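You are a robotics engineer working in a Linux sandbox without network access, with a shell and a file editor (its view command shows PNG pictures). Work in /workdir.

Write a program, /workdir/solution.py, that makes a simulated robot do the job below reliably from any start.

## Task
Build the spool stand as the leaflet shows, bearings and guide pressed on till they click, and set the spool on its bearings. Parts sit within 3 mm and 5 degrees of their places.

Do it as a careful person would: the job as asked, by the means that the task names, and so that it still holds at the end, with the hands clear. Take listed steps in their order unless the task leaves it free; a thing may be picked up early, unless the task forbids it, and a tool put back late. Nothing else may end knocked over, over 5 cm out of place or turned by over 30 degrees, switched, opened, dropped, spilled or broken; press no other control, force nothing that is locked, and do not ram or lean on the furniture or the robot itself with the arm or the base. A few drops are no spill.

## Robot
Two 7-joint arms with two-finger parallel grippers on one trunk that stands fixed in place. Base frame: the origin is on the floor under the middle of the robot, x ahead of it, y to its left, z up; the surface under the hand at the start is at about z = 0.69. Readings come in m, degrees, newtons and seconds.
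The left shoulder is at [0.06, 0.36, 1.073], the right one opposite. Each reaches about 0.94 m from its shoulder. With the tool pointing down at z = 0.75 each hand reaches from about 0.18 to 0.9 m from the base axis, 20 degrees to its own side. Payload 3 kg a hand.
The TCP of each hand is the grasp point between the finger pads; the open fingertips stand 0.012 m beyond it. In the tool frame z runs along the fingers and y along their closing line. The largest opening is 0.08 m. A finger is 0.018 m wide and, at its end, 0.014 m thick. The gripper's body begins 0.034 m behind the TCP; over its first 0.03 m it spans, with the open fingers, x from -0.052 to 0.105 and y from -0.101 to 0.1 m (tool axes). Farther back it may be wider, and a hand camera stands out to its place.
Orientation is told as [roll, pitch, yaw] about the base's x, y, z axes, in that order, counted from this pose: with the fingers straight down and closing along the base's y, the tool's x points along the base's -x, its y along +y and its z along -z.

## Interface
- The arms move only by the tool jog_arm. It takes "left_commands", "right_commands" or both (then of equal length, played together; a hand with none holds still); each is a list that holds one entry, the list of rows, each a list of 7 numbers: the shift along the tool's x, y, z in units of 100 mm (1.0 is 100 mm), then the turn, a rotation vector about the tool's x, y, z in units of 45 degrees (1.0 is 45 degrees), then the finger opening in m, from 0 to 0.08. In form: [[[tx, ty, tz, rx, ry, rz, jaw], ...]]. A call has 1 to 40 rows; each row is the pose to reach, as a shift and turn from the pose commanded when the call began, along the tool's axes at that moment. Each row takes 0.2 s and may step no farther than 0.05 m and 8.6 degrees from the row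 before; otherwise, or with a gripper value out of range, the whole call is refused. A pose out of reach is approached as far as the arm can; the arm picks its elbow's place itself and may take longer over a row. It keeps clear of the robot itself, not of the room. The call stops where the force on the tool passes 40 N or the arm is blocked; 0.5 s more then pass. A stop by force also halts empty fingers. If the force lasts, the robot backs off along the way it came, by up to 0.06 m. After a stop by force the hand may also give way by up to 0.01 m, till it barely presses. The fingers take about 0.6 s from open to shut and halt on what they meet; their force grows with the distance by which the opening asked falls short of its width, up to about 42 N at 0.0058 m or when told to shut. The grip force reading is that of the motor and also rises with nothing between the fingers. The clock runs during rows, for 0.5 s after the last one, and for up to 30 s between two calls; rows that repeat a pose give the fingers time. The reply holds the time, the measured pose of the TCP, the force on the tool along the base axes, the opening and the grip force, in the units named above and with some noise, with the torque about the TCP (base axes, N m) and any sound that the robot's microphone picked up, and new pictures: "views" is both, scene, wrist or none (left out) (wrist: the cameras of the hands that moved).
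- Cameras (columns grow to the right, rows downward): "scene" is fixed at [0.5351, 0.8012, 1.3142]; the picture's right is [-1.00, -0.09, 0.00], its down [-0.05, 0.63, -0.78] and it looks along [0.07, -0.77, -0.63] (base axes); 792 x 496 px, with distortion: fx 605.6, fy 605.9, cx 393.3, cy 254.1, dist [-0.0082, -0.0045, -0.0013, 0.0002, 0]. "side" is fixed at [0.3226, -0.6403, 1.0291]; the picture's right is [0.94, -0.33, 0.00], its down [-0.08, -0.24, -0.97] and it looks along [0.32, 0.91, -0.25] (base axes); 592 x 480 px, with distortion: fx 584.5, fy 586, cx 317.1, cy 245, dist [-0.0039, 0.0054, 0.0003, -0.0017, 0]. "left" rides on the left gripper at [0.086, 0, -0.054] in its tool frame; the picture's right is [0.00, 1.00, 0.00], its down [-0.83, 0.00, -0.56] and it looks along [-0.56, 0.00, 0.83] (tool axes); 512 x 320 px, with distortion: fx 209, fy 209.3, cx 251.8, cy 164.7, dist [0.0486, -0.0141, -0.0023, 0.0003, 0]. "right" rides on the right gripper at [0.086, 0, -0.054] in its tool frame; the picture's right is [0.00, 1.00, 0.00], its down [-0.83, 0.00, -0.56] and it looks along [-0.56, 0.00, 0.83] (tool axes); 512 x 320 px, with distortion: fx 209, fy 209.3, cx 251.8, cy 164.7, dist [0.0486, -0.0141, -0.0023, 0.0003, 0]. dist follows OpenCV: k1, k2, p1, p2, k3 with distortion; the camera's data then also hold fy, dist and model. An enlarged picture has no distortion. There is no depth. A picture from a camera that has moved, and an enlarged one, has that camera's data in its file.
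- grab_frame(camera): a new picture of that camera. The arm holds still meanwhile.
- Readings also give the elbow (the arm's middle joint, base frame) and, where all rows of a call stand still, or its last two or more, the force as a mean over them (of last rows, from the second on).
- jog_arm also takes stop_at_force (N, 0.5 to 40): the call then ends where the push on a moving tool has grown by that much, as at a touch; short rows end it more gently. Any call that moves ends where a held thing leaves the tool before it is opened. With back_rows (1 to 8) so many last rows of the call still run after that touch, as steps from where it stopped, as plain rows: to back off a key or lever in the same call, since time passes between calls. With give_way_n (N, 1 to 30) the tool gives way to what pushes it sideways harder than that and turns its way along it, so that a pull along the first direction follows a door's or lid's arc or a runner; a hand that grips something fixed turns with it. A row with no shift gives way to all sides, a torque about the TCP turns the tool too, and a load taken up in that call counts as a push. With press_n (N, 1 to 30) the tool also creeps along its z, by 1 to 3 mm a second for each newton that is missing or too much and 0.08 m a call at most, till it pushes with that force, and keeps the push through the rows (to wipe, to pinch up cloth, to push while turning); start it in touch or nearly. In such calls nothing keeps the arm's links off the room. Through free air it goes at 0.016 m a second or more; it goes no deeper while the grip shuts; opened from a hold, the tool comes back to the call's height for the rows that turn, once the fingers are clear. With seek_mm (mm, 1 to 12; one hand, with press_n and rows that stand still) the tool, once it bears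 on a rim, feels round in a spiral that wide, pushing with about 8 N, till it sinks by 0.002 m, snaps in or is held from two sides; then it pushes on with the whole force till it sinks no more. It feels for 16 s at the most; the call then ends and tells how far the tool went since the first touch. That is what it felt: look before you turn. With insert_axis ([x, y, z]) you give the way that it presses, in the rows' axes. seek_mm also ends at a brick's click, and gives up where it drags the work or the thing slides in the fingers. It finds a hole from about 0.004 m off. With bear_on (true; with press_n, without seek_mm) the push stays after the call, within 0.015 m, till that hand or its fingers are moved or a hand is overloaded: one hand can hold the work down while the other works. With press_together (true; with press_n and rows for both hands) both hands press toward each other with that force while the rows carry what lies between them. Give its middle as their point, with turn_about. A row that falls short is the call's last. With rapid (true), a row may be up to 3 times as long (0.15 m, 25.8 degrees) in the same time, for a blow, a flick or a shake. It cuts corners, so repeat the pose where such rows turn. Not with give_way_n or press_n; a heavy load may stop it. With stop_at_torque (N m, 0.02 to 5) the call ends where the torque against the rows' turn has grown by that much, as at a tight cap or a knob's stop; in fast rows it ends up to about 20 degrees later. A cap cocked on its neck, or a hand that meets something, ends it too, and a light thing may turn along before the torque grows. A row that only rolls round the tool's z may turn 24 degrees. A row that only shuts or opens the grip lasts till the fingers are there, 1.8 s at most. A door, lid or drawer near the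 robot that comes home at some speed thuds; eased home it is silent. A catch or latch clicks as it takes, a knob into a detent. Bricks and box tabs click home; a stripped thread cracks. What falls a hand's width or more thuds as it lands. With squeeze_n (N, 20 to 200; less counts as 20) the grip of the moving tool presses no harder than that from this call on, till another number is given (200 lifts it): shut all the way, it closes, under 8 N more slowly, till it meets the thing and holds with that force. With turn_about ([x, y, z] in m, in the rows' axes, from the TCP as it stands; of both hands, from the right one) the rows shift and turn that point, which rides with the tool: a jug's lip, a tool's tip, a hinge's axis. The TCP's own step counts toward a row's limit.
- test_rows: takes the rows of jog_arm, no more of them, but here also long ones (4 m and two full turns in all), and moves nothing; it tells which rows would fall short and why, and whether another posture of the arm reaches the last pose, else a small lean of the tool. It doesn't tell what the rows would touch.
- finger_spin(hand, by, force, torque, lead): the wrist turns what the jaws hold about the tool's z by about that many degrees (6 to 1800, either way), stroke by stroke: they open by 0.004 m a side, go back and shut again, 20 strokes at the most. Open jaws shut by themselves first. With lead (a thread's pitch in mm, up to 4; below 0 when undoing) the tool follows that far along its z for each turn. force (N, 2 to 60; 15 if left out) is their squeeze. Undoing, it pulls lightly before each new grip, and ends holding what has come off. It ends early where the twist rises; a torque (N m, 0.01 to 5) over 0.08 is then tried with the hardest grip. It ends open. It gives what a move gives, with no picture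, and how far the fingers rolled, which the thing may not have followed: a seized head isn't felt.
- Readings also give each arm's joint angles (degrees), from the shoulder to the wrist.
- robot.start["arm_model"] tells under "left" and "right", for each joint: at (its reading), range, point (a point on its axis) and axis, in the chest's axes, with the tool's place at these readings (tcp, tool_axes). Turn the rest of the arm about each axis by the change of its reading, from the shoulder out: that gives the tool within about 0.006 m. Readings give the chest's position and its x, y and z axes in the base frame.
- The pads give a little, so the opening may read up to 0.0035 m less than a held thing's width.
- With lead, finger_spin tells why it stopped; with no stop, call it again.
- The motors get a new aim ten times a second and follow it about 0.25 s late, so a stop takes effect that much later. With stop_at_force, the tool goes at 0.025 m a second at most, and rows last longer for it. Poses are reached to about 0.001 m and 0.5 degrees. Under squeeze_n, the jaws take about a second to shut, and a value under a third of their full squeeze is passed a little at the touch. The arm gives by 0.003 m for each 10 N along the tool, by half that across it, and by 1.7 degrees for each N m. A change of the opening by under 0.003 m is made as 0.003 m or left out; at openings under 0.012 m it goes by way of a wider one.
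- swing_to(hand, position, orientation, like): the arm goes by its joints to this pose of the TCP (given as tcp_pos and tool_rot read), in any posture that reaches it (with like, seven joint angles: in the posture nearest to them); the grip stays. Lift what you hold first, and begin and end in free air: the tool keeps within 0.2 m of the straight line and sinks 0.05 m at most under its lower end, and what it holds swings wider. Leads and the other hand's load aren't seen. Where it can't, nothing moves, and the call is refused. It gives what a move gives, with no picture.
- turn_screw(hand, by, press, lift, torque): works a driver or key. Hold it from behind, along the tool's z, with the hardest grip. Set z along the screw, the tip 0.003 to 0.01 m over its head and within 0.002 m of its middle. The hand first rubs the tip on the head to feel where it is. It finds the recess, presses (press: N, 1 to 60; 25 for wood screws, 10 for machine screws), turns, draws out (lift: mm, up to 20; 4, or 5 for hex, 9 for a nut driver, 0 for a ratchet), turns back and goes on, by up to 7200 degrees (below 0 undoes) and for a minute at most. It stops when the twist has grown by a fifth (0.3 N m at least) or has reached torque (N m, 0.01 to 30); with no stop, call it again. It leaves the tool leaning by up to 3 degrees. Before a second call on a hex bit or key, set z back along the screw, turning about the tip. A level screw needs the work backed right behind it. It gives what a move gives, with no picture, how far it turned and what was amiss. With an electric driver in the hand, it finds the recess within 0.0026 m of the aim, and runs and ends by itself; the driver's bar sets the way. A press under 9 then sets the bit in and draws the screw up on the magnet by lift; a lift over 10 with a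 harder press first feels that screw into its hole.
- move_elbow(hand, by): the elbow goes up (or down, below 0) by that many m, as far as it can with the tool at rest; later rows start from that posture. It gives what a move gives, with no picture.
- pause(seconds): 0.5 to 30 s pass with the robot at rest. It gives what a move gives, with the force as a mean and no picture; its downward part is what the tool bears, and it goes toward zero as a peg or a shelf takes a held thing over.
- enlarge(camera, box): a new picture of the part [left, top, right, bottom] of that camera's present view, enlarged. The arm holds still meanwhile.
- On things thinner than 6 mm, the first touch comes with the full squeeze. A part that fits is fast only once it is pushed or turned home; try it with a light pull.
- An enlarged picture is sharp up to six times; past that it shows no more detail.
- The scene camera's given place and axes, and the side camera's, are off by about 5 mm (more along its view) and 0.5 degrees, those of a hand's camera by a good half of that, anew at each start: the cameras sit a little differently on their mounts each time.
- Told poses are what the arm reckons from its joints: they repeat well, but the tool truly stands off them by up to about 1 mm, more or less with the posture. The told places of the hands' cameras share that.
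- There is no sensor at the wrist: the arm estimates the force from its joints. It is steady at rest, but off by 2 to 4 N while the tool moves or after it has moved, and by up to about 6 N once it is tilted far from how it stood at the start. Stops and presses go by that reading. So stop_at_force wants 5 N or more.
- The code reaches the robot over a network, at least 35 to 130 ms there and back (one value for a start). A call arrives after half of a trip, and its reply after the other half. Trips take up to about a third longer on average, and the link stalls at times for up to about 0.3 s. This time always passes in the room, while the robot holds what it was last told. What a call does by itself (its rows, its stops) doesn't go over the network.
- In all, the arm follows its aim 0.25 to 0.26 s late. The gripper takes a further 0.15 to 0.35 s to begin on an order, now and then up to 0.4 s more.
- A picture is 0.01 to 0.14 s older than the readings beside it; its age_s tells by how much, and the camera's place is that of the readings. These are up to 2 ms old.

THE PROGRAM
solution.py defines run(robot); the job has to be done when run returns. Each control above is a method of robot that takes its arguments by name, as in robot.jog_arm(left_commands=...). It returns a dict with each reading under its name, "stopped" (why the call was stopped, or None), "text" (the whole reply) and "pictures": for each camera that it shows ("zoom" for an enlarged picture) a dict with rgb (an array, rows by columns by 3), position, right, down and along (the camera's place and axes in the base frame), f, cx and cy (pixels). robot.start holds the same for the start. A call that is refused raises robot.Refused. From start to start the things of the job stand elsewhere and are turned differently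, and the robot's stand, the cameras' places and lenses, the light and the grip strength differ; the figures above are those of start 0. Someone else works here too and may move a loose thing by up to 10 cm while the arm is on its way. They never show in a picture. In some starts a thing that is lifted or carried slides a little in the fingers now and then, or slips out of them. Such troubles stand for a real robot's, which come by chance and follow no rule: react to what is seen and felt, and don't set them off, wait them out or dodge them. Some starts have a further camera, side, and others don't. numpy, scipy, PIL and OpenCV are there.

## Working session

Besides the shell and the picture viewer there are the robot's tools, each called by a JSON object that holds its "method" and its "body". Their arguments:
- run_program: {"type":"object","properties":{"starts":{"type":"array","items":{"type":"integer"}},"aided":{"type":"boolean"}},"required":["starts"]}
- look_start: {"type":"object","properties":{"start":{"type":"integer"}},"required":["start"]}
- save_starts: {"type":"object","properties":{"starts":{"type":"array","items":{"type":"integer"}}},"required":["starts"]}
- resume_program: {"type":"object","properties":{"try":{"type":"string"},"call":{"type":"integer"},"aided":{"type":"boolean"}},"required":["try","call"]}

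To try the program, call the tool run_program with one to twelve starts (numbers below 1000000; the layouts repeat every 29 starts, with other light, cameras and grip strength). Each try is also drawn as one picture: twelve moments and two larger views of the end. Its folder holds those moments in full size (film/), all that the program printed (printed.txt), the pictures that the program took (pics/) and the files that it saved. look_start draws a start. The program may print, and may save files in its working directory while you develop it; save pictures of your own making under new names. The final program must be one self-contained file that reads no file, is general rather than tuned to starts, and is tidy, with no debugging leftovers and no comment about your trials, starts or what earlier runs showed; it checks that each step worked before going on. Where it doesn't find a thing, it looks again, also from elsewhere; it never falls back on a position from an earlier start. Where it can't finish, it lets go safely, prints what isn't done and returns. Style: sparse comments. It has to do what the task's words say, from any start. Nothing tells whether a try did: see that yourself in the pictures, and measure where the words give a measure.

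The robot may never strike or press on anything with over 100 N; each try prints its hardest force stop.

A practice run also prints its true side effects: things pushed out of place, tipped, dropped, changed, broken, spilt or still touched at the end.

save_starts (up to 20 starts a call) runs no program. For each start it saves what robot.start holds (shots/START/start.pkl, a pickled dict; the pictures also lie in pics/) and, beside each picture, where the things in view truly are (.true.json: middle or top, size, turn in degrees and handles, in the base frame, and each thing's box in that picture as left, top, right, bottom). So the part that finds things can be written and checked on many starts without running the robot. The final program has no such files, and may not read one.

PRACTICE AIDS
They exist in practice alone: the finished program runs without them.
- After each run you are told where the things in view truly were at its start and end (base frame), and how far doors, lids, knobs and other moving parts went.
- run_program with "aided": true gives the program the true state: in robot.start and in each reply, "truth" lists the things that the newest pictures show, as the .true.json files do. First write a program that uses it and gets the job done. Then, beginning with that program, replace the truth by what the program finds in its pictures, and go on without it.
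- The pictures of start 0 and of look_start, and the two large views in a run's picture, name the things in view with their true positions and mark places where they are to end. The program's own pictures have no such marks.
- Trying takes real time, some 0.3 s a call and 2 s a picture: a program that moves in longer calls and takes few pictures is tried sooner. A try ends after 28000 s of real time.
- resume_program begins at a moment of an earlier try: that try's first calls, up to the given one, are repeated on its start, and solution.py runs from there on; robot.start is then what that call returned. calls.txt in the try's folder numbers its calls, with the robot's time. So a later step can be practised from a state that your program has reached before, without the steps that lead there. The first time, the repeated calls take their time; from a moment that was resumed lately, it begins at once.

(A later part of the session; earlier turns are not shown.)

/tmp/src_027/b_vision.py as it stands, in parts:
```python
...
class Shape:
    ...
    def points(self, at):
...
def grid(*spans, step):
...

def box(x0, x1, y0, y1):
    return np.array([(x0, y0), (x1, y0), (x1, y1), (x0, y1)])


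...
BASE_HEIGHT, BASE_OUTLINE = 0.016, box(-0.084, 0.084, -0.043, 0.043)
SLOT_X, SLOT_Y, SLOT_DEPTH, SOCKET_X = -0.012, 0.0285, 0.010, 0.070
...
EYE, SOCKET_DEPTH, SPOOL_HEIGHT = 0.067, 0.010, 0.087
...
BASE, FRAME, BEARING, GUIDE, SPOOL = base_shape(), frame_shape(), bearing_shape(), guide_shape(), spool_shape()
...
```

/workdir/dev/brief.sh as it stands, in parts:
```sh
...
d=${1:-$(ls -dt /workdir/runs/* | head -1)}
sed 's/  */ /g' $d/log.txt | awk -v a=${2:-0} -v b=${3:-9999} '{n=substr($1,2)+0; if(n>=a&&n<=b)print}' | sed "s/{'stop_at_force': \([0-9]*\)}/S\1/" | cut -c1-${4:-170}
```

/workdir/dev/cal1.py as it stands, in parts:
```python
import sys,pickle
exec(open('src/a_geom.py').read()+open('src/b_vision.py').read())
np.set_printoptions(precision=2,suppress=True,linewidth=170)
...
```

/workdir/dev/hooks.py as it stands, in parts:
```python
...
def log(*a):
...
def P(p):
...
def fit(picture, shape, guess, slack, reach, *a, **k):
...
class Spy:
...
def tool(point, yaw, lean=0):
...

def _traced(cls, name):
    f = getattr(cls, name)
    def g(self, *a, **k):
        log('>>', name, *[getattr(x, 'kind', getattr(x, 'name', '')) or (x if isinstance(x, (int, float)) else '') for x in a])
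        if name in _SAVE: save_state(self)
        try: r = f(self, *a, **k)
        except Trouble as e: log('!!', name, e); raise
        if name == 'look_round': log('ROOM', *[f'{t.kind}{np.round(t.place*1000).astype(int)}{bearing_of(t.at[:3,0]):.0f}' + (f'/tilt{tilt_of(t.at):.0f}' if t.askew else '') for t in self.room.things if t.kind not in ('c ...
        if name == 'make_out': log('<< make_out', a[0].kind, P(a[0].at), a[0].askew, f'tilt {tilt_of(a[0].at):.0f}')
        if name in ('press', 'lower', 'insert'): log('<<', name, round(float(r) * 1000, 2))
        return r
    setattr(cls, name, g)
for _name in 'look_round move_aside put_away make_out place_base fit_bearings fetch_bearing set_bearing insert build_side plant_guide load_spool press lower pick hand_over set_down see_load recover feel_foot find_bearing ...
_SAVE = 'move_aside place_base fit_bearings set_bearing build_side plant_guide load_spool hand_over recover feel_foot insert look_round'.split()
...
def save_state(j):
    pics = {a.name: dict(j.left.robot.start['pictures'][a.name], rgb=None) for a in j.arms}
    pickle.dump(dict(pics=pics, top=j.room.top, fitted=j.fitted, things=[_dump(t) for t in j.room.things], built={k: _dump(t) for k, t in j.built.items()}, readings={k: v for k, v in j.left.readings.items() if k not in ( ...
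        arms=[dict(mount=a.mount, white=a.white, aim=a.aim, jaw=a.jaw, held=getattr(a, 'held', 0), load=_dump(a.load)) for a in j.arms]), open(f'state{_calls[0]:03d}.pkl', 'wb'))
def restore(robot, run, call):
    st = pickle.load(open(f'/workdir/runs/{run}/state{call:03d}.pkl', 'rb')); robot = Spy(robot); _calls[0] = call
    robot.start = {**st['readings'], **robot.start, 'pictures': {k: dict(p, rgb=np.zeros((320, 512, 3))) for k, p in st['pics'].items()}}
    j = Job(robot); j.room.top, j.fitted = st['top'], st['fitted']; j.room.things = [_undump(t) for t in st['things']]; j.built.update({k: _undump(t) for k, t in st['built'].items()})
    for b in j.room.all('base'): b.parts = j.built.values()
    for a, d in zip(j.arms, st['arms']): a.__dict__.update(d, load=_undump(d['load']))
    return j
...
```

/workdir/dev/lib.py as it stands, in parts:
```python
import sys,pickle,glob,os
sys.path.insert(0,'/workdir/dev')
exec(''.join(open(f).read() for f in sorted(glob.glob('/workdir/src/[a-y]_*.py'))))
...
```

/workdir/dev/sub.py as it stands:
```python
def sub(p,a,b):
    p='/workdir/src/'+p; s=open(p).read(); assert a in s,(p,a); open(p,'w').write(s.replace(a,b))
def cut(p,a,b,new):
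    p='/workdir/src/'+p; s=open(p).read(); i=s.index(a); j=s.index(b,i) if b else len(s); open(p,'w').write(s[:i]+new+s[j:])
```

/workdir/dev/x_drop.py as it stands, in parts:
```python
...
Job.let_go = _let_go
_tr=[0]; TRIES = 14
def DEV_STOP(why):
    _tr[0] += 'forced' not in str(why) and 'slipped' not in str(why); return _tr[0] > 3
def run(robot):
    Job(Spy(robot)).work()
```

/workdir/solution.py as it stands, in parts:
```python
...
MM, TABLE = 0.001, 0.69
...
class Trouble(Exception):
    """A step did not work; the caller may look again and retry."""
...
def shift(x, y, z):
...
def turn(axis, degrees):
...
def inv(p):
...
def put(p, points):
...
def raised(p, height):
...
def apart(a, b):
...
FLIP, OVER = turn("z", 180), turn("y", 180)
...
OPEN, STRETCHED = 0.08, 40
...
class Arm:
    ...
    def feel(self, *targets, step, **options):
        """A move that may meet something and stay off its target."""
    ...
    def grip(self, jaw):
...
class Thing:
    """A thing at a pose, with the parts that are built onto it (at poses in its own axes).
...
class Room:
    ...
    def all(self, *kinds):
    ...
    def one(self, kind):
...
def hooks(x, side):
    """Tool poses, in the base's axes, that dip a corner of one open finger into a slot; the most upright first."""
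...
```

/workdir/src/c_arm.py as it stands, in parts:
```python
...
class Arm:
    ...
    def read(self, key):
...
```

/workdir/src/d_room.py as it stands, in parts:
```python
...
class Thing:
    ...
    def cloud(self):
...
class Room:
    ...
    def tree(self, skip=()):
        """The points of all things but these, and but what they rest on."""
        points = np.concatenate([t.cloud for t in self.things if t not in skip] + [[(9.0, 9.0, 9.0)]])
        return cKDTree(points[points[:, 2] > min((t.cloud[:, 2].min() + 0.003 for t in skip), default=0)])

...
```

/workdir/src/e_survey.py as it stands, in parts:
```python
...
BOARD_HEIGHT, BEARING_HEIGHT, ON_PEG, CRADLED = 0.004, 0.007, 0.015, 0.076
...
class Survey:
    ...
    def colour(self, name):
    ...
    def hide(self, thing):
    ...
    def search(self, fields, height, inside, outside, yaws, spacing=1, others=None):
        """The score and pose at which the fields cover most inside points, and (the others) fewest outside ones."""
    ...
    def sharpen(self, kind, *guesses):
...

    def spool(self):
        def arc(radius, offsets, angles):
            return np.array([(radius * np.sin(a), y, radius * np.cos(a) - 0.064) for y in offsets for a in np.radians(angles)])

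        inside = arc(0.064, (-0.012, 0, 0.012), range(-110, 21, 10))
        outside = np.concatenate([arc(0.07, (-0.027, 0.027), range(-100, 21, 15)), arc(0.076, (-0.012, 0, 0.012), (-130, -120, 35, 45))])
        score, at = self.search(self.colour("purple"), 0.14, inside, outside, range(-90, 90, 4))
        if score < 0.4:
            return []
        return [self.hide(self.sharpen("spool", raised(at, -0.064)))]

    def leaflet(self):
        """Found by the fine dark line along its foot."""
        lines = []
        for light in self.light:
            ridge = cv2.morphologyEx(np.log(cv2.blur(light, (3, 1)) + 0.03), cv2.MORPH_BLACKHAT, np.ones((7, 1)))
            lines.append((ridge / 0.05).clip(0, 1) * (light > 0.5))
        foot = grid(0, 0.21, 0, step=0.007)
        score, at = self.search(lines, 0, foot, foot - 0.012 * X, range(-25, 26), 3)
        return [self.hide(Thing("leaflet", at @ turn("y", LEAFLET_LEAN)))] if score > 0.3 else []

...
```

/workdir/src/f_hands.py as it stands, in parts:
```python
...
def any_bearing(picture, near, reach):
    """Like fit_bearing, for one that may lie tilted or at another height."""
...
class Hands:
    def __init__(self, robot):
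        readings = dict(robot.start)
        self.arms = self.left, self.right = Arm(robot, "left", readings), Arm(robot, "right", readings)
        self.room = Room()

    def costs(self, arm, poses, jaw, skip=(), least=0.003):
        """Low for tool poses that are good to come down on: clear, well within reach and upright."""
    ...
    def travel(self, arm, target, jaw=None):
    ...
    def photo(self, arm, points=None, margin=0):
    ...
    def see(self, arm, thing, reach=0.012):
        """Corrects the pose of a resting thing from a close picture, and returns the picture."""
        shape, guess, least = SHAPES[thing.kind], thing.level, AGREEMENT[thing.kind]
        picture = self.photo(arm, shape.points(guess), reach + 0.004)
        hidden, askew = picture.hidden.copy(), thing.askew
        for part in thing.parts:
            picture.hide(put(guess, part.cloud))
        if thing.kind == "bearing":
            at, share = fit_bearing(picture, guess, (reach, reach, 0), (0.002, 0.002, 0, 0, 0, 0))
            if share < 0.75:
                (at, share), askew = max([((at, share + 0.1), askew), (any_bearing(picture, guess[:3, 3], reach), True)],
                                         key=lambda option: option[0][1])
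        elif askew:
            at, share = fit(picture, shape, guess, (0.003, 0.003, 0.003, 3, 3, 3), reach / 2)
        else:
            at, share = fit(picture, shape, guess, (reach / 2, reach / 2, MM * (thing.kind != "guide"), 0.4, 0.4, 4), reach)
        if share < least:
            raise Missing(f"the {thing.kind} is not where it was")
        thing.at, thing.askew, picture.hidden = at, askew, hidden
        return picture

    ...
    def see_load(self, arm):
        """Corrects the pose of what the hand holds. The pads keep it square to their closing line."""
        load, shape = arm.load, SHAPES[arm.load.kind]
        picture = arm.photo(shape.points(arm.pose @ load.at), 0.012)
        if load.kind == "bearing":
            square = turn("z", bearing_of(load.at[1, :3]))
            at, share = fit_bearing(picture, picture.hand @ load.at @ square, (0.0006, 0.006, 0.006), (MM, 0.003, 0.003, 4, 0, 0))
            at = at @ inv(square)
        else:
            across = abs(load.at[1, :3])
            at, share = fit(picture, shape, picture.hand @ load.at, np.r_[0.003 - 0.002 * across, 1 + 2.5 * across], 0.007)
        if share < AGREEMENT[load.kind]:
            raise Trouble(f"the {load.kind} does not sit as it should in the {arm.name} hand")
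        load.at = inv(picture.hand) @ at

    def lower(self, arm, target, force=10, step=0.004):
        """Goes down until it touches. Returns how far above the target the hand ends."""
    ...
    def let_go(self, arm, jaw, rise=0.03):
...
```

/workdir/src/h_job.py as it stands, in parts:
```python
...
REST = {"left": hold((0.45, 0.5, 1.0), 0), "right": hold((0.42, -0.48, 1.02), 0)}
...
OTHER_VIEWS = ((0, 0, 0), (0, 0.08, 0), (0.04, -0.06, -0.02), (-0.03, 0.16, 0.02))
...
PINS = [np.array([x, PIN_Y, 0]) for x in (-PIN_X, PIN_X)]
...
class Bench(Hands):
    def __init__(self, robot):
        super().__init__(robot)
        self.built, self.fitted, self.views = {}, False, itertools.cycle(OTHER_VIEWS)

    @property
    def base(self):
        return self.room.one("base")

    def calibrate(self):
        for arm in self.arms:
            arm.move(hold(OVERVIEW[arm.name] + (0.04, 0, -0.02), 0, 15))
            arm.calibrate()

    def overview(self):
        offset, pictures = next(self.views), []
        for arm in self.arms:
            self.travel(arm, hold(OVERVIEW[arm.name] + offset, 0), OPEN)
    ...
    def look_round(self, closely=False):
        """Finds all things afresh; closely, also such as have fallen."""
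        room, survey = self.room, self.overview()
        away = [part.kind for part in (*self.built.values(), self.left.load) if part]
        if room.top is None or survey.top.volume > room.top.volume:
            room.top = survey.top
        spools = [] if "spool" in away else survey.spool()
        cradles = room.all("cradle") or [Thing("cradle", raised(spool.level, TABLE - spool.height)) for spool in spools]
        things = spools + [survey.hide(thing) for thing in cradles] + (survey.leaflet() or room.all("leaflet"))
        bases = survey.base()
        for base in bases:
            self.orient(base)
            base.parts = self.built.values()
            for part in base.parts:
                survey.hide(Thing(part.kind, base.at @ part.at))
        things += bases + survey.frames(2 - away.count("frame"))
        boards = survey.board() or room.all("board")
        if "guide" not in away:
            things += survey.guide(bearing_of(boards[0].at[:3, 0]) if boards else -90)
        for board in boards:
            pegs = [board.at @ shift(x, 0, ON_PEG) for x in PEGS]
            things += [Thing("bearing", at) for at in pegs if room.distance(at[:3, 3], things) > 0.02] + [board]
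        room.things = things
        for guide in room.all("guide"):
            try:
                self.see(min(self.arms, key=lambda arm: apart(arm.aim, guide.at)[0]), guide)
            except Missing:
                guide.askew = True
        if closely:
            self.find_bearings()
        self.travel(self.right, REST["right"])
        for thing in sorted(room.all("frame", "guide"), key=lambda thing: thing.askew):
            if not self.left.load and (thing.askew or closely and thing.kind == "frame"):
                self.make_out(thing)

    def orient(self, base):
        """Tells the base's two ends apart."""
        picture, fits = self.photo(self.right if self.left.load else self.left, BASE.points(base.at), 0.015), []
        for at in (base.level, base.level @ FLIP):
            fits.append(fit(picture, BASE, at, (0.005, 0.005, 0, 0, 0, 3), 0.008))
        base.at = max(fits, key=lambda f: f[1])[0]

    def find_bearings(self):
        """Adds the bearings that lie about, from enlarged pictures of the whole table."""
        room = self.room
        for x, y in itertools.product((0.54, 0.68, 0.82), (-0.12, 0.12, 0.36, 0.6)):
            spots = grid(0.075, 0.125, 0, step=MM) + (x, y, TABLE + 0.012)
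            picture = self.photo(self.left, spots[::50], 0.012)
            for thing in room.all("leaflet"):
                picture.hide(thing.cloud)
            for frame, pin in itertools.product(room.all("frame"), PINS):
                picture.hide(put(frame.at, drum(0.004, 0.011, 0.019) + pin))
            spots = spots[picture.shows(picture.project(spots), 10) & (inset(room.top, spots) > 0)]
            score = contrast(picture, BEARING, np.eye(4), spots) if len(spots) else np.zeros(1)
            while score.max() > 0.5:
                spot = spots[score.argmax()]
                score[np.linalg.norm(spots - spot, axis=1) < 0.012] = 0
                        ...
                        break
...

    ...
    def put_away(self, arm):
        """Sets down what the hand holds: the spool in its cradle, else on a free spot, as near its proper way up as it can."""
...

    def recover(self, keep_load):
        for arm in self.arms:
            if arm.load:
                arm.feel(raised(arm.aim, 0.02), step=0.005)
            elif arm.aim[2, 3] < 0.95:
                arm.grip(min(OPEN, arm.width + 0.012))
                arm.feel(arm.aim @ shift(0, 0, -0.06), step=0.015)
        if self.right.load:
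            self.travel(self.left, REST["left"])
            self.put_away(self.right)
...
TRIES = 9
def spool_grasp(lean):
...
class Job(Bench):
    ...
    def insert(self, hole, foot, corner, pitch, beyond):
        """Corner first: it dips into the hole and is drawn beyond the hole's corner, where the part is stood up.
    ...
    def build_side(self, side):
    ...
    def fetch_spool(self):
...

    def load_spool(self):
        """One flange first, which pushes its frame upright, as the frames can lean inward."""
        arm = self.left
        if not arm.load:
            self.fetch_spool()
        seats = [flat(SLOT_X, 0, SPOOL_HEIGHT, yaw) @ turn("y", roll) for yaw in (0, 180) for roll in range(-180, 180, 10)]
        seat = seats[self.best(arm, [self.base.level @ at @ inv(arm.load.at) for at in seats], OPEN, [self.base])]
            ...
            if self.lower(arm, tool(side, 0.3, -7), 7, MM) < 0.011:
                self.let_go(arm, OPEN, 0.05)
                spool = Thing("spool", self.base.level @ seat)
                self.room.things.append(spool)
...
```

View /tmp/m.png

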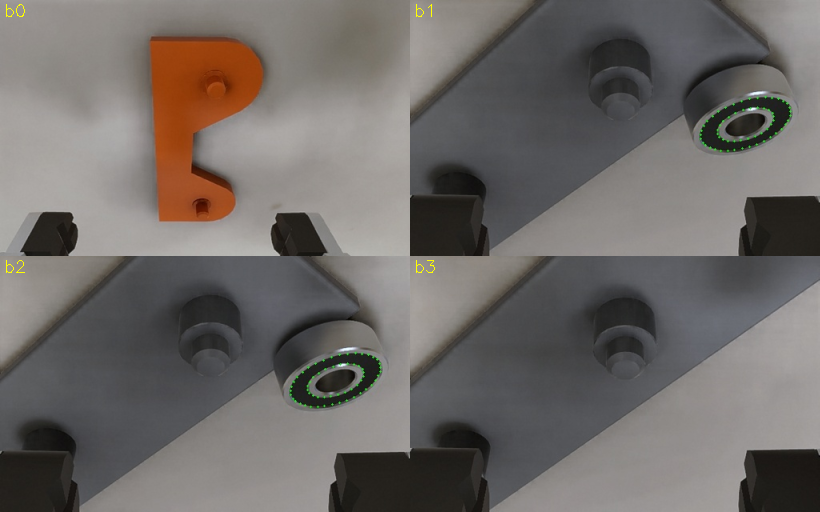

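```bash
cd /workdir/dev; cat > /tmp/e.py <<'E'
import sys; sys.path.insert(0,'/workdir/dev')
from sub import *
sub('f_hands.py','''                (at, share), askew = max([((at, share + 0.1), askew), (any_bearing(picture, guess[:3, 3], reach), True)],
                                         key=lambda option: option[0][1])
''','''                tilted, more = any_bearing(picture, guess[:3, 3], reach)
                if more > share + 0.1:
                    at, share, askew = tilted, more, True
''')
sub('d_room.py','t.cloud[:, 2].min() + 0.003 for t in skip','t.cloud[:, 2].min() + 0.003 * (1 + t.askew) for t in skip')
E
python /tmp/e.py; cd ..; ls runs; for r in runs/*/; do grep -h -A1 "see_load" $r/log.txt 2>/dev/null | grep share | sed 's/  */ /g' | python -c "
import sys,re
for l in sys.stdin:
    m=re.search(r'fit(\d+) (\w+) share ([\d.]+).*moved \[(.*?)\] \[(.*?)\]',l)
    d=[float(x) for x in m[4].split()]; a=[float(x) for x in m[5].split()]
    if max(map(abs,d))>2.5 or max(map(abs,a))>2.5 or float(m[3])<0.55: print('$r',m[1],m[2],m[3],d,a)
"; done
```

```text
003_start0
004_start0
005_start0
006_start10
006_start16
006_start6
007_start0
008_start0
009_start0
009_start1
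010_start0
011_start0
012_start0
013_start0
014_start25
015_start25
016_start0
017_start29
017_start30
017_start31
017_start32
017_start33
017_start34
017_start35
017_start36
017_start37
017_start38
017_start39
017_start40
018_start0
019_start0
020_start1
021_start1
022_start1
023_start1
024_start1
025_start0
025_start2
026_start0
026_start1
027_start2
027_start3
027_start4
027_start5
027_start6
027_start7
027_start8
027_start9
028_start6
028_start7
runs/021_start1/ 30 None 0.88 [-0.0, 2.81, 2.11] [-0.03, -0.11, -0.0]
runs/023_start1/ 55 None 0.53 [-0.02, -3.82, -2.69] [-9.66, -0.04, -0.0]
runs/023_start1/ 56 None 0.86 [0.09, 4.42, 5.01] [9.07, -1.03, 0.0]
runs/023_start1/ 59 None 0.58 [0.13, 0.04, -0.23] [-3.74, 0.19, 0.0]
runs/023_start1/ 60 None 0.87 [-0.15, 3.37, 2.92] [3.27, -1.52, 0.0]
runs/023_start1/ 64 orange 0.92 [-0.21, -0.29, -4.14] [-0.28, -0.03, 0.16]
runs/023_start1/ 76 None 0.73 [-0.13, -4.19, -1.53] [-1.68, -0.58, 0.0]
runs/025_start0/ 43 orange 0.84 [1.44, 1.42, 0.08] [-0.01, -0.12, 4.51]
runs/025_start0/ 45 orange 0.85 [0.97, 1.58, 0.02] [0.1, -0.1, 3.7]
runs/025_start0/ 66 None 0.37 [-0.84, 1.2, 3.55] [-2.47, -0.0, 0.0]
runs/026_start0/ 56 orange 0.69 [3.0, 0.15, -0.44] [1.97, -0.34, -1.44]
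runs/026_start0/ 57 orange 0.86 [-2.54, 0.23, -0.39] [-0.32, 0.46, 2.3]
runs/026_start0/ 75 orange 0.83 [1.31, 2.54, 0.11] [-0.22, 0.24, 1.85]
runs/026_start0/ 79 teal 0.80 [0.31, -1.0, -5.87] [0.46, 0.28, -0.05]
runs/026_start1/ 53 orange 0.90 [0.47, 0.15, -2.71] [0.03, 0.01, 0.0]
runs/026_start1/ 73 None 0.70 [-0.23, -0.6, -2.01] [-2.58, -0.0, -0.0]
runs/027_start3/ 69 None 0.78 [-0.12, 1.27, 4.04] [1.1, -0.0, -0.0]
runs/027_start3/ 71 None 0.78 [-0.0, 0.79, 2.64] [0.32, -0.0, -0.0]
runs/027_start3/ 73 None 0.77 [0.0, 0.92, 2.87] [0.18, -0.0, -0.0]
runs/027_start3/ 75 None 0.73 [-0.0, 0.91, 2.83] [0.16, -0.0, -0.0]
runs/027_start3/ 77 None 0.73 [0.0, 0.93, 2.89] [-0.25, 0.0, 0.0]
runs/027_start4/ 84 orange 0.61 [-2.76, 0.78, 0.27] [1.32, 0.09, -0.18]
runs/027_start7/ 88 orange 0.62 [0.73, 0.72, 0.66] [-2.62, 0.34, -0.61]
runs/027_start7/ 94 None 0.70 [-0.06, 0.57, 2.07] [3.04, -0.0, 0.0]
runs/027_start8/ 32 None 0.72 [-0.03, 0.23, -0.01] [2.8, -0.0, -0.0]
runs/027_start8/ 45 orange 0.87 [3.15, 0.62, -3.7] [0.88, 0.92, -0.05]
runs/027_start8/ 76 orange 0.90 [-2.34, -0.52, -3.47] [0.4, -0.73, 0.55]
runs/027_start8/ 82 teal 0.76 [0.37, 1.96, -3.34] [-0.72, -0.53, 0.28]
runs/027_start9/ 59 orange 0.83 [-0.02, -1.28, 0.64] [-0.27, 0.04, -3.26]
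runs/028_start7/ 57 orange 0.64 [4.36, 0.55, 0.38] [-2.28, 0.37, 1.42]
runs/028_start7/ 58 orange 0.77 [-4.39, 0.2, 0.05] [1.25, -0.72, 0.04]
runs/028_start7/ 84 purple 0.00 [0.0, 0.0, 0.0] [0.0, 0.0, 0.0]
runs/028_start7/ 95 purple 0.70 [0.39, -0.33, -5.12] [0.15, -0.79, -0.07]
```

```bash
cd /workdir; python - <<'E'
import glob,re
for f in sorted(glob.glob('runs/*/log.txt')):
    L=open(f).read().split('\n'); last=None; ctx=''
    for i,l in enumerate(L):
        if '>> pick' in l or '>> hand_over' in l: ctx=' '.join(l.split()[2:5])
        m=re.search(r'jog (\w) t=([\d.]+).*? w ([\d.]+)',l)
        if not m: continue
        h,t,w=m[1],float(m[2]),float(m[3])
        if 'held thing left' in l:
            # time of last shut
            ts=[(float(x[2]),float(x[3])) for x in (re.search(r'jog (\w) t=([\d.]+).*? w ([\d.]+)',k) for k in L[:i]) if x and x[1]==h]
            w0=ts[-1][1]; k=len(ts)-1
            while k>0 and abs(ts[k-1][1]-w0)<0.0015: k-=1
            print(f[5:-8],h,ctx,'after',round(t-ts[k][0],1),'s', re.search(r't=[\d.]+ (\[.*?\])',l)[1])
E
```

```text
024_start1 l pick left frame after 5.2 s [727.5 418.6 736.1]
026_start1 l pick left frame after 7.0 s [698.1 458.8 730.8]
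026_start1 l pick left bearing after 7.9 s [700.2 461.2 731. ]
026_start1 l pick left frame after 8.6 s [705.  347.  840.2]
027_start6 l pick left frame after 7.7 s [654.2 295.7 839.8]
027_start7 l pick left bearing after 5.1 s [614.6 270.7 738.2]
027_start7 l pick left frame after 1.2 s [619.7 446.1 726.7]
027_start8 l pick left frame after 4.8 s [675.9 612.9 839.7]
028_start6 l pick left bearing after 4.0 s [647.9  65.5 722.2]
028_start6 l pick left frame after 1.6 s [625.2 420.7 729.4]
028_start6 l pick left bearing after 5.3 s [761.3  64.4 726.3]
028_start7 l pick left spool after 17.4 s [699.   81.4 834.5]
```

```bash
cd /workdir/dev; cat > /tmp/e.py <<'E'
import sys; sys.path.insert(0,'/workdir/dev')
from sub import *
sub('b_vision.py','''def box(x0, x1, y0, y1):''','''def fit_near(picture, shape, guess, slack, reach, others):
    """Like fit; where few edges agree, it tries the other guesses too."""
    at, share = fit(picture, shape, guess, slack, reach)
    if share < 0.55:
        far, more = max((fit(picture, shape, other, slack, reach) for other in others), key=lambda f: f[1])
        if more > max(share + 0.15, 0.55):
            return far, more
    return at, share


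def box(x0, x1, y0, y1):''')
sub('f_hands.py','''        elif askew:
            at, share = fit(picture, shape, guess, (0.003, 0.003, 0.003, 3, 3, 3), reach / 2)
''','''        elif askew:
            others = [shift(*offset) @ guess for offset in grid(reach, reach, reach, step=reach)]
            at, share = fit_near(picture, shape, guess, (0.003, 0.003, 0.003, 3, 3, 3), reach / 2, others)
''')
sub('f_hands.py','''            across = abs(load.at[1, :3])
            at, share = fit(picture, shape, picture.hand @ load.at, np.r_[0.003 - 0.002 * across, 1 + 2.5 * across], 0.007)
''','''            across, (span, turns) = abs(load.at[1, :3]), (0.024, [0]) if load.kind == "spool" else (0.008, [-15, 0, 15])
            slid = [picture.hand @ shift(*by) @ turn("y", a) @ load.at for by in grid(span, 0, span, step=0.008) for a in turns]
            slack = np.r_[0.003 - 0.002 * across, 1 + 2.5 * across]
            at, share = fit_near(picture, shape, picture.hand @ load.at, slack, 0.007, slid)
''')
sub('e_survey.py','''    def spool(self):
''','''    def spool(self, heights):
        """An upright spool, with its middle at one of these heights."""
''')
sub('e_survey.py','''        score, at = self.search(self.colour("purple"), 0.14, inside, outside, range(-90, 90, 4))
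''','''        score, at = max((self.search(self.colour("purple"), height + 0.064, inside, outside, range(-90, 90, 4))
                         for height in heights), key=lambda found: found[0])
''')
sub('h_job.py','''        spools = [] if "spool" in away else survey.spool()
''','''        moved = len(self.built) == 3
        spools = [] if "spool" in away else survey.spool((0.073, 0.088, 0.103, 0.118) if moved else [CRADLED])
''')
sub('h_job.py','''        things = spools + [survey.hide(thing) for thing in cradles] + (survey.leaflet() or room.all("leaflet"))
        bases = survey.base()
        for base in bases:
            self.orient(base)
            base.parts = self.built.values()
''','''        for spool in spools:
            spool.askew = moved
        things = spools + [survey.hide(thing) for thing in cradles] + (survey.leaflet() or room.all("leaflet"))
        bases = survey.base() or room.all("base") * moved
        for base in bases:
            base.parts = self.built.values()
            self.orient(base)
''')
cut('h_job.py','    def orient(self, base):','    def find_bearings','''    def orient(self, base):
        """Tells the base's two ends apart; once parts hide its holes, by how it stood before."""
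        picture = self.photo(self.right if self.left.load else self.left, BASE.points(base.at), 0.015)
        ends = [base.level, base.level @ FLIP]
        if self.built:
            ends = [min(ends, key=lambda at: apart(at, self.built_on)[1])]
        fits = [fit(picture, BASE, at, (0.005, 0.005, 0, 0, 0, 3), 0.008) for at in ends]
        base.at = self.built_on = max(fits, key=lambda f: f[1])[0]

''')
sub('h_job.py','''        self.built, self.fitted, self.views = {}, False, itertools.cycle(OTHER_VIEWS)''','''        self.built, self.built_on, self.fitted, self.views = {}, None, False, itertools.cycle(OTHER_VIEWS)''')
sub('h_job.py','''    def load_spool(self):
        """One flange first, which pushes its frame upright, as the frames can lean inward."""
        arm = self.left
        if not arm.load:
            self.fetch_spool()
''','''    def spool_seated(self):
        arm, spool, seat = self.left, self.room.one("spool"), self.base.level @ shift(SLOT_X, 0, SPOOL_HEIGHT)
        if apart(spool.at, seat)[0] > 0.04:
            return False
        views = [raised(seat @ spool_grasp(lean) @ flip, 0.06) for lean in (0, 20, -20) for flip in (np.eye(4), FLIP)]
        self.travel(arm, min(views, key=lambda view: self.costs(arm, [view], OPEN)[0] + apart(view, arm.aim)[1]), OPEN)
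        self.see(arm, spool)
        off = inv(seat) @ spool.at
        return (abs(off[:3, 3]) < (0.012, 0.008, 0.006)).all() and abs(off[1, 1]) > np.cos(np.radians(5))

    def lower_spool(self):
        """One flange first, which pushes its frame upright, as the frames can lean inward."""
        arm = self.left
''')
cut('h_job.py','''                self.let_go(arm, OPEN, 0.05)
                spool = Thing''',None,'''                self.room.things.append(Thing("spool", arm.pose @ arm.load.at, askew=True))
                return self.let_go(arm, OPEN, 0.05)
            arm.feel(tool(side, 0, 40), step=0.005)
        raise Trouble("the spool does not go between the frames")

    def load_spool(self):
        if not self.left.load:
            if self.spool_seated():
                return
            self.fetch_spool()
        self.lower_spool()
        if not self.spool_seated():
            raise Trouble("the spool does not rest on its bearings")

    def attempt(self, name, step):
        trouble = None
        for _ in range(TRIES):
            try:
                if trouble:
                    load = self.left.load
                    self.recover(isinstance(trouble, Missing) and load and load.kind != "bearing")
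                step()
                return True
            except self.mishaps as why:
                trouble = why
                print(f"{name}: {why}")
        return False

    def withdraw(self):
        for arm in self.arms:
            with contextlib.suppress(*self.mishaps):
                self.back_off(arm)
            with contextlib.suppress(*self.mishaps):
                if arm.load:
                    self.put_away(arm)
            with contextlib.suppress(*self.mishaps):
                if arm.load:
                    self.lower(arm, raised(arm.aim, TABLE - put(arm.pose, arm.load.cloud)[:, 2].min() - 0.01), 6)
                    self.let_go(arm, min(OPEN, arm.width + 0.016))
                self.travel(arm, REST[arm.name])

    def work(self):
        steps = [("finding the parts", lambda: (self.calibrate(), self.look_round())),
                 ("the first frame", lambda: self.build_side(1)), ("the second frame", lambda: self.build_side(-1)),
                 ("the guide", self.plant_guide), ("the spool", self.load_spool)]
        while steps and self.attempt(*steps[0]):
            del steps[0]
        self.withdraw()
        print("Not done: " + ", ".join(name for name, _ in steps) if steps else "The stand is built and carries the spool.")
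''')
sub('h_job.py','''    def recover(self, keep_load):
        for arm in self.arms:
            if arm.load:
                arm.feel(raised(arm.aim, 0.02), step=0.005)
            elif arm.aim[2, 3] < 0.95:
                arm.grip(min(OPEN, arm.width + 0.012))
                arm.feel(arm.aim @ shift(0, 0, -0.06), step=0.015)
''','''    def back_off(self, arm):
        if arm.load:
            arm.feel(raised(arm.aim, 0.02), step=0.005)
        elif arm.aim[2, 3] < 0.95:
            arm.grip(min(OPEN, arm.width + 0.012))
            arm.feel(arm.aim @ shift(0, 0, -0.06), step=0.015)

    def recover(self, keep_load):
        for arm in self.arms:
            self.back_off(arm)
''')
sub('f_hands.py','''        self.room = Room()
''','''        self.room, self.mishaps = Room(), (Trouble, robot.Refused, ValueError)
''')
open('/workdir/src/z_run.py','w').write('''

def run(robot):
    Job(robot).work()
''')
E
python /tmp/e.py; cat mk.sh; cat > x_run.py <<'E'

class Halt(Exception): pass
_tr=[0]
def print(*a):
    import builtins; builtins.print(*a); log('PRINT', *a)
    _tr[0] += not any(w in str(a) for w in ('forced', 'slipped', 'built'))
    if _tr[0] > 4: raise Halt
def run(robot):
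    try: Job(Spy(robot)).work()
    except Halt: pass
E
python - <<'E'
s=open('/workdir/dev/x_drop.py').read(); s=s[:s.index('_tr=[0]')]+'TRIES = 14\n'; open('/workdir/dev/x_drop.py','w').write(s)
s=open('/workdir/dev/hooks.py').read()
s=s.replace("find_bearings fetch_frame'","find_bearings fetch_frame spool_seated lower_spool'").replace("if name in ('press',","if name == 'spool_seated' and self.room.all('spool'): log('<< seated', r, P(inv(self.base.level @ shift(SLOT_X, 0, SPOOL_HEIGHT)) @ self.room.one('spool').at))\n        if name in ('press',")
s=s.replace("fitted=j.fitted,","fitted=j.fitted, built_on=j.built_on,").replace("j.room.top, j.fitted = st['top'], st['fitted']","j.room.top, j.fitted, j.built_on = st['top'], st['fitted'], st.get('built_on')")
s=s.replace("""def _traced(cls, name):""","""_near = fit_near
def fit_near(picture, shape, guess, slack, reach, others):
    global fit
    at, share = fit(picture, shape, guess, slack, reach)
    if share < 0.55:
        keep, fit = fit, _fit
        far, more = _near(picture, shape, guess, slack, reach, others); fit = keep
        if more > share: log('<< near', round(share, 2), round(more, 2), np.round(apart(guess, far), 3)); fit(picture, shape, far, slack, reach / 4); return far, more
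    return at, share
def _traced(cls, name):""")
open('/workdir/dev/hooks.py','w').write(s)
E
cat > ev.sh <<'E'
#!/bin/bash
# ev.sh rundir [from] [to]: events only
sed 's/  */ /g' /workdir/runs/$1/log.txt | awk -v a=${2:-0} -v b=${3:-9999} '{n=substr($1,2)+0; if(n>=a&&n<=b)print}' | grep -E '>>|<<|ROOM|any[0-9]|FORCED|PRINT|HEARD' | grep -v -E 'lower |see_load|find_bear|>> (make_out|look_round|set_down|fetch_|fit_bear|press|insert|place_base)' | sed 's/.*HEARD/   HEARD/; s/{.heard.*} heard://' | cut -c1-${4:-150}
E
chmod +x ev.sh; echo "DROPS = {'spool': (3, 70, 1.0)}" > /tmp/drops.py; cd ..; dev/mk.sh dev/hooks.py /tmp/drops.py dev/x_drop.py dev/x_run.py; python -m pyflakes solution.py 2>/dev/null | head
```

```text
#!/bin/bash
# usage: dev/mk.sh [extra files]  -> solution.py
cd /workdir; cat src/[a-y]_*.py "$@" > solution.py; python3 -c "import ast;ast.parse(open('/workdir/solution.py').read())"
```

```bash
cd /workdir; wc -l runs/028_start7/calls.txt; sed -n '1,3p;286,290p' runs/028_start7/calls.txt | cut -c1-150; ls runs/028_start7/state* | tr '\n' ' ' | sed 's/runs.028_start7.//g'; grep -E '^\[28[67]\]' runs/028_start7/log.txt | cut -c1-120
```

```text
407 runs/028_start7/calls.txt
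1 1.8 s jog_arm
2 3.9 s jog_arm
3 4.0 s enlarge
286 640.1 s jog_arm
287 641.8 s jog_arm
288 643.3 s jog_arm
289 650.2 s jog_arm
290 651.3 s jog_arm
state010.pkl state017.pkl state028.pkl state039.pkl state047.pkl state062.pkl state073.pkl state083.pkl state103.pkl state130.pkl state141.pkl state153.pkl state159.pkl state170.pkl state183.pkl state206.pkl state234.pkl state244.pkl state256.pkl state268.pkl state275.pkl state280.pkl state287.pkl state299.pkl state302.pkl state305.pkl state328.pkl state362.pkl state369.pkl state390.pkl [286]     jog l t=640.1 [762.8 211.9 757.9] [-0.5 -1.2 26.5] F [-1.1 -0.2 -0.7] w 0.0298 q [ 6 82 43]  
[286]       off [ 2.6 -0.6  0.1] 0.7
[287]     jog l t=641.8 [762.6 212.4 797.1] [-0.5 -1.2 26.5] F [-1.2 -0.4 -1.4] w 0.0298 q [ 6 84 43]  
[287]       off [ 2.4 -0.2 -0.7] 0.7
[287] >> load_spool
[287] >> pick left spool  0.08 
```

```bash
cd /workdir; cat > dev/x_res.py <<'E'
def run(robot):
    j = restore(robot, RES[0], RES[1])
    if j.built_on is None: j.built_on = j.base.at
    steps = [("the first frame", lambda: j.build_side(1)), ("the second frame", lambda: j.build_side(-1)), ("the guide", j.plant_guide), ("the spool", j.load_spool)][RES[2]:RES[3]]
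    try:
        while steps and j.attempt(*steps[0]): del steps[0]
        j.withdraw()
    except Halt: pass
E
cat > dev/res.sh <<'E'
#!/bin/bash
# res.sh run call firststep laststep+1 'DROPS dict'
echo "RES = ('$1', $2, $3, $4); DROPS = ${5:-{\}}" > /tmp/drops.py; /workdir/dev/mk.sh dev/hooks.py /tmp/drops.py dev/x_drop.py dev/x_run.py dev/x_res.py
E
chmod +x dev/res.sh; dev/res.sh 028_start7 287 3 4 "{'spool': (4, 70, 1.0)}"; tail -12 solution.py | head -3; grep -n '^RES' solution.py
```

```text
    if _tr[0] > 4: raise Halt
def run(robot):
    try: Job(Spy(robot)).work()
1121:REST = {"left": hold((0.45, 0.5, 1.0), 0), "right": hold((0.42, -0.48, 1.02), 0)}
1747:RES = ('028_start7', 287, 3, 4); DROPS = {'spool': (4, 70, 1.0)}
```

{"method": "resume_program", "body": {"try": "028_start7", "call": 287, "aided": true}}

```text
start 7: the program crashed; ended at 642 s after 0 calls; force stops 0; side effects: none; picture: runs/029_start7/film.png
truly, at the start (base frame, m): stand base middle [0.772, -0.007, 0.698], turned -68.0 degrees; side frame middle [0.639, 0.234, 0.699], turned -76.0 degrees; side frame middle [0.777, 0.171, 0.699], turned -70.0 degrees; sample spool middle [0.733, -0.226, 0.766], turned -10.0 degrees; ball bearing middle [0.604, 0.066, 0.705], turned -96.0 degrees; ball bearing middle [0.599, 0.013, 0.705], turned -96.0 degrees; ball bearing middle [0.594, -0.04, 0.705], turned -96.0 degrees; ball bearing middle [0.588, -0.092, 0.705], turned -96.0 degrees; filament guide middle [0.583, -0.145, 0.733], turned -96.0 degrees; peg board middle [0.594, -0.04, 0.699], turned -96.0 degrees; spool cradle middle [0.733, -0.226, 0.698], turned -10.0 degrees
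truly, at the end (base frame, m): stand base middle [0.729, 0.273, 0.698], turned -63.0 degrees; side frame middle [0.745, 0.294, 0.721], turned -63.0 degrees; side frame middle [0.703, 0.273, 0.721], turned 117.0 degrees; sample spool middle [0.733, -0.226, 0.766], turned -10.0 degrees; ball bearing middle [0.723, 0.33, 0.724], turned -63.0 degrees; ball bearing middle [0.761, 0.255, 0.724], turned -63.0 degrees; ball bearing middle [0.725, 0.237, 0.724], turned 117.0 degrees; ball bearing middle [0.687, 0.312, 0.724], turned -62.0 degrees; filament guide middle [0.761, 0.211, 0.735], turned -63.0 degrees; peg board middle [0.594, -0.04, 0.699], turned -96.0 degrees; leaflet middle [1.015, -0.044, 0.823], turned -95.0 degrees
truly, parts that move: spare teaching panel stop button slides from 0 (shut) to 5 (open) mm: 0 at the start, 0 to 0 on the way, 0 at the end
Traceback (most recent call last):
  File "solution.py", line 1794, in run
    while steps and j.attempt(*steps[0]): del steps[0]
                    ~~~~~~~~~^^^^^^^^^^^
  File "solution.py", line 1601, in attempt
    step()
    ~~~~^^
  File "solution.py", line 1698, in g
    log('>>', name, *[getattr(x, 'kind', getattr(x, 'name', '')) or (x if isinstance(x, (int, float)) else '') for x in a])
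    ~~~^^^^^^^^^^^^^^^^^^^^^^^^^^^^^^^^^^^^^^^^^^^^^^^^^^^^^^^^^^^^^^^^^^^^^^^^^^^^^^^^^^^^^^^^^^^^^^^^^^^^^^^^^^^^^^^^^^^^
  File "solution.py", line 1636, in log
    print(f'[{_calls[0]}]', *a, file=_log); _log.flush()
    ~~~~~^^^^^^^^^^^^^^^^^^^^^^^^^^^^^^^^^
TypeError: print() got an unexpected keyword argument 'file'
```

```bash
cd /workdir; sed -i "s/    print(f'\[{_calls\[0\]}\]', \*a, file=_log)/    __import__('builtins').print(f'[{_calls[0]}]', *a, file=_log)/" dev/hooks.py; grep -n "file=_log" dev/hooks.py; dev/res.sh 028_start7 287 3 4 "{'spool': (4, 70, 1.0)}"
```

```text
8:    __import__('builtins').print(f'[{_calls[0]}]', *a, file=_log); _log.flush()
```

{"method": "resume_program", "body": {"try": "028_start7", "call": 287, "aided": true}}

```text
start 7: the program ran to its end; ended at 937 s after 176 calls; force stops 0; side effects: sp spool is still touched; picture: runs/030_start7/film.png
truly, at the start (base frame, m): stand base middle [0.772, -0.007, 0.698], turned -68.0 degrees; side frame middle [0.639, 0.234, 0.699], turned -76.0 degrees; side frame middle [0.777, 0.171, 0.699], turned -70.0 degrees; sample spool middle [0.733, -0.226, 0.766], turned -10.0 degrees; ball bearing middle [0.604, 0.066, 0.705], turned -96.0 degrees; ball bearing middle [0.599, 0.013, 0.705], turned -96.0 degrees; ball bearing middle [0.594, -0.04, 0.705], turned -96.0 degrees; ball bearing middle [0.588, -0.092, 0.705], turned -96.0 degrees; filament guide middle [0.583, -0.145, 0.733], turned -96.0 degrees; peg board middle [0.594, -0.04, 0.699], turned -96.0 degrees; spool cradle middle [0.733, -0.226, 0.698], turned -10.0 degrees
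truly, at the end (base frame, m): stand base middle [0.729, 0.273, 0.698], turned -63.0 degrees; side frame middle [0.744, 0.294, 0.721], turned -63.0 degrees; side frame middle [0.704, 0.274, 0.721], turned 117.0 degrees; sample spool middle [0.612, 0.22, 0.811], turned -63.0 degrees; ball bearing middle [0.721, 0.33, 0.724], turned -66.0 degrees; ball bearing middle [0.759, 0.255, 0.724], turned -65.0 degrees; ball bearing middle [0.726, 0.238, 0.724], turned 111.0 degrees; ball bearing middle [0.688, 0.313, 0.724], turned -11.0 degrees; filament guide middle [0.761, 0.211, 0.735], turned -63.0 degrees; peg board middle [0.594, -0.04, 0.699], turned -96.0 degrees
the spool: forced drop of the spool
the spool: the spool is not where it was
the spool: the spool is not where it was
the spool: the spool is not where it was
the spool: forced drop of the spool
the spool: the spool is not where it was
the spool: the base is not where it was
```

```bash
cd /workdir; dev/ev.sh 030_start7; grep -E 'fit[0-9]+ (purple)' runs/030_start7/log.txt | sed 's/  */ /g' | cut -c1-150
```

```text
[287] >> load_spool
[287] >> spool_seated
[287] << seated False [ 461.22 -223.1 -27. ] rpy[ 0. 0. 53.68]
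[287] >> pick left spool 0.08 
[295] >> lower_spool
[297] FORCED DROP spool [600.3 246.5 861.7] rpy[179.9 0.6 116.4]
[297] PRINT the spool: forced drop of the spool
[297] >> recover False
[323] ROOM spool[566 312 808]-69/tilt0 base[732 272 706]-63
[323] >> load_spool
[323] >> spool_seated
[323] << seated False [ -99.61 -129.46 15. ] rpy[ 0. 0. -6.11]
[323] >> pick left spool 0.08 
[325] PRINT the spool: the spool is not where it was
[325] >> recover 
[348] ROOM spool[564 306 793]-61/tilt0 base[731 271 706]-62
[348] >> load_spool
[348] >> spool_seated
[348] << seated False [ -97.98 -130.13 0. ] rpy[0. 0. 0.27]
[348] >> pick left spool 0.08 
[350] PRINT the spool: the spool is not where it was
[350] >> recover 
[373] ROOM spool[594 302 763]-80/tilt0 base[731 273 706]-63 bearing[729 333 713]0
[373] >> load_spool
[373] >> spool_seated
[373] << seated False [ -76.75 -108.94 -30. ] rpy[ 0. 0. -16.69]
[373] >> pick left spool 0.08 
[375] PRINT the spool: the spool is not where it was
[375] >> recover 
[396] ROOM spool[583 334 763]-66/tilt0 base[731 270 706]-61
[396] >> load_spool
[396] >> spool_seated
[396] << seated False [-114.61 -99.09 -30. ] rpy[ 0. 0. -4.86]
[396] >> pick left spool 0.08 
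[403] >> lower_spool
[409] FORCED DROP spool [725.5 283. 853.3] rpy[-179.5 0.4 117.1]
[409] PRINT the spool: forced drop of the spool
[409] >> recover False
[432] ROOM spool[703 264 808]-60/tilt0 base[751 234 706]-63
[432] >> load_spool
[432] >> spool_seated
[432] << seated False [-37.21 -28.84 15. ] rpy[0. 0. 3.21]
[432] >> pick left spool 0.08 
[434] PRINT the spool: the spool is not where it was
[434] >> recover 
[455] ROOM spool[724 282 793]-64/tilt0 base[752 232 706]-63
[455] >> load_spool
[455] >> spool_seated
[455] << seated False [-44.71 -1.86 0. ] rpy[ 0. 0. -0.81]
[455] >> pick left spool 0.08 
[461] >> lower_spool
[463] PRINT the spool: the base is not where it was
[291] fit1 purple share 1.00 [ 733.8 -226.19 766.88] rpy[ 0.16 0. -9.8 ] moved [1.02 0.81 0.88] [ 0.16 -0. -0.11]
[308] fit2 purple share 0.33 [565.6 312.02 808. ] rpy[ 0. 0. -68.91] moved [0.42 1.55 0. ] [0. 0. 5.09]
[308] fit3 purple share 0.00 [564. 312. 808.] rpy[ 0. 0. -74.] moved [0. 0. 0.] [0. 0. 0.]
[325] fit9 purple share 0.09 [567.95 314.01 810.44] rpy[ 3.42 -0. -68.93] moved [-1.01 2.91 2.44] [ 3.42 -0. -0.02]
[333] fit10 purple share 0.41 [571.96 326.64 793. ] rpy[ 0. 0. -68.03] moved [-2.55 0.69 0. ] [0. 0. 5.97]
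[333] fit11 purple share 0.63 [563.92 305.98 793. ] rpy[ 0. 0. -61.4] moved [ 15.1 -12.73 0. ] [ 0. 0. 12.6]
[350] fit17 purple share 0.00 [563.92 305.98 793. ] rpy[ 0. 0. -61.4] moved [0. 0. 0.] [0. 0. 0.]
[358] fit18 purple share 0.34 [593.93 301.79 763. ] rpy[ 0. 0. -79.51] moved [-9.79 -2.07 0. ] [ 0. 0. 10.49]
[358] fit19 purple share 0.00 [596. 292. 763.] rpy[ 0. 0. -90.] moved [0. 0. 0.] [0. 0. 0.]
[375] fit25 purple share 0.00 [593.93 301.79 763. ] rpy[ 0. 0. -79.51] moved [0. 0. 0.] [0. 0. 0.]
[382] fit26 purple share 0.77 [583.14 333.51 763. ] rpy[ 0. 0. -66.29] moved [-3.35 -3.83 0. ] [ 0. 0. -0.29]
[382] fit27 purple share 0.58 [581.73 332.32 763. ] rpy[ 0. 0. -65.35] moved [-2.84 -5.59 0. ] [0. 0. 0.65]
[398] fit33 purple share 0.96 [584.09 335.28 761.3 ] rpy[ -0.01 2.39 -65.81] moved [-1.24 1.58 -1.7 ] [-0.02 2.39 0.48]
[406] fit35 purple share 0.62 [592.3 252.76 812.86] rpy[ -0.37 -0.36 -61.81] moved [-0.29 0.18 -0.6 ] [-0.03 -0.11 -0.07]
[418] fit36 purple share 0.50 [708.68 276.59 808. ] rpy[ 0. 0. -65.93] moved [ 1.45 -4.54 0. ] [ 0. 0. -3.93]
[418] fit37 purple share 0.67 [703.38 264.46 808. ] rpy[ 0. 0. -59.7] moved [ 9.67 -14.9 0. ] [0. 0. 2.3]
[434] fit43 purple share 0.00 [703.38 264.46 808. ] rpy[ 0. 0. -59.7] moved [0. 0. 0.] [0. 0. 0.]
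[441] fit44 purple share 0.70 [724.34 281.55 793. ] rpy[ 0. 0. -63.74] moved [-2.9 -2.71 0. ] [0. 0. 2.26]
[441] fit45 purple share 0.62 [722.06 283.65 793. ] rpy[ 0. 0. -62.36] moved [-5.75 -3.94 0. ] [0. 0. 3.64]
[457] fit51 purple share 0.88 [722.38 282.99 794.16] rpy[ -0.44 -1.58 -63.21] moved [-2.16 -1.12 1.16] [-0.44 -1.59 0.53]
```

```bash
cd /workdir/dev; cat > /tmp/e.py <<'E'
import sys; sys.path.insert(0,'/workdir/dev')
from sub import *
cut('e_survey.py','    def spool(self, heights):','    def leaflet','''    def spool(self, height):
        """An upright spool with its middle this high over the table."""
        def arc(radius, offsets, angles):
            return np.array([(radius * np.sin(a), y, radius * np.cos(a) - 0.064) for y in offsets for a in np.radians(angles)])

        inside = arc(0.064, (-0.012, 0, 0.012), range(-110, 21, 10))
        outside = np.concatenate([arc(0.07, (-0.027, 0.027), range(-100, 21, 15)), arc(0.076, (-0.012, 0, 0.012), (-130, -120, 35, 45))])
        score, at = self.search(self.colour("purple"), height + 0.064, inside, outside, range(-90, 90, 4))
        return [self.sharpen("spool", raised(at, -0.064))] if score > 0.4 else []

''')
cut('h_job.py','        moved = len(self.built) == 3','        for base in bases:','''        spools, loaded = [], False
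        if "spool" not in away and "guide" in self.built:
            spools = survey.spool(BASE_HEIGHT + SPOOL_HEIGHT)
            loaded = any(apart(spool.at, self.seat)[0] < 0.04 for spool in spools)
        if "spool" not in away and not loaded:
            spools = survey.spool(CRADLED)
        cradles = room.all("cradle") or [Thing("cradle", raised(spool.level, -CRADLED)) for spool in spools]
        for spool in spools:
            spool.askew = "guide" in self.built
        things = [survey.hide(thing) for thing in spools + cradles] + (survey.leaflet() or room.all("leaflet"))
        bases = room.all("base") if loaded else survey.base() or room.all("base")
''')
sub('h_job.py','''            base.parts = self.built.values()
            self.orient(base)
''','''            base.parts = self.built.values()
            if not loaded:
                self.orient(base)
''')
sub('h_job.py','''            ends = [min(ends, key=lambda at: apart(at, self.built_on)[1])]''','''            ends = [min(ends, key=lambda at: apart(at, self.base.at)[1])]''')
sub('h_job.py','base.at = self.built_on = max','base.at = max')
sub('h_job.py','self.built, self.built_on, self.fitted, self.views = {}, None, False,','self.built, self.fitted, self.views = {}, False,')
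sub('h_job.py','''    def calibrate(self):''','''    @property
    def seat(self):
        return self.base.level @ shift(SLOT_X, 0, SPOOL_HEIGHT)

    def calibrate(self):''')
sub('h_job.py','self.room.one("spool"), self.base.level @ shift(SLOT_X, 0, SPOOL_HEIGHT)','self.room.one("spool"), self.seat')
sub('h_job.py','''        if closely:
            self.find_bearings()''','''        if closely and room.all("frame"):
            self.find_bearings()''')
sub('h_job.py','''            for frame, pin in itertools.product(room.all("frame"), PINS):''','''            for part in self.built.values():
                picture.hide(put(self.base.at, part.cloud))
            for frame, pin in itertools.product(room.all("frame"), PINS):''')
sub('f_hands.py','grid(reach, reach, reach, step=reach)]','grid(2 * reach, 2 * reach, reach, step=reach)]')
E
python /tmp/e.py; sed -i 's/ built_on=j.built_on,//; s/j.room.top, j.fitted, j.built_on = st\[.top.\], st\[.fitted.\], st.get(.built_on.)/j.room.top, j.fitted = st["top"], st["fitted"]/' hooks.py; sed -i '/built_on/d' x_res.py; cd ..;  dev/res.sh 028_start7 287 3 4 "{'spool': (5, 80, 1.0)}"
```

```text
(no output)
```

{"method": "resume_program", "body": {"try": "028_start7", "call": 287, "aided": true}}

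```text
start 7: the program ran to its end; ended at 785 s after 56 calls; force stops 0; side effects: none; picture: runs/031_start7/film.png
truly, at the start (base frame, m): stand base middle [0.772, -0.007, 0.698], turned -68.0 degrees; side frame middle [0.639, 0.234, 0.699], turned -76.0 degrees; side frame middle [0.777, 0.171, 0.699], turned -70.0 degrees; sample spool middle [0.733, -0.226, 0.766], turned -10.0 degrees; ball bearing middle [0.604, 0.066, 0.705], turned -96.0 degrees; ball bearing middle [0.599, 0.013, 0.705], turned -96.0 degrees; ball bearing middle [0.594, -0.04, 0.705], turned -96.0 degrees; ball bearing middle [0.588, -0.092, 0.705], turned -96.0 degrees; filament guide middle [0.583, -0.145, 0.733], turned -96.0 degrees; peg board middle [0.594, -0.04, 0.699], turned -96.0 degrees; spool cradle middle [0.733, -0.226, 0.698], turned -10.0 degrees
truly, at the end (base frame, m): stand base middle [0.729, 0.273, 0.698], turned -63.0 degrees; side frame middle [0.746, 0.296, 0.722], turned -63.0 degrees; side frame middle [0.701, 0.272, 0.722], turned 117.0 degrees; sample spool middle [0.748, 0.289, 0.771], turned -109.0 degrees; ball bearing middle [0.724, 0.332, 0.725], turned -60.0 degrees; ball bearing middle [0.762, 0.257, 0.725], turned -60.0 degrees; ball bearing middle [0.724, 0.236, 0.725], turned 127.0 degrees; ball bearing middle [0.686, 0.311, 0.725], turned -127.0 degrees; filament guide middle [0.761, 0.211, 0.735], turned -63.0 degrees
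the spool: forced drop of the spool
the spool: no spool is in sight
the spool: no spool is in sight
the spool: no spool is in sight
the spool: no spool is in sight
the spool: no spool is in sight
```

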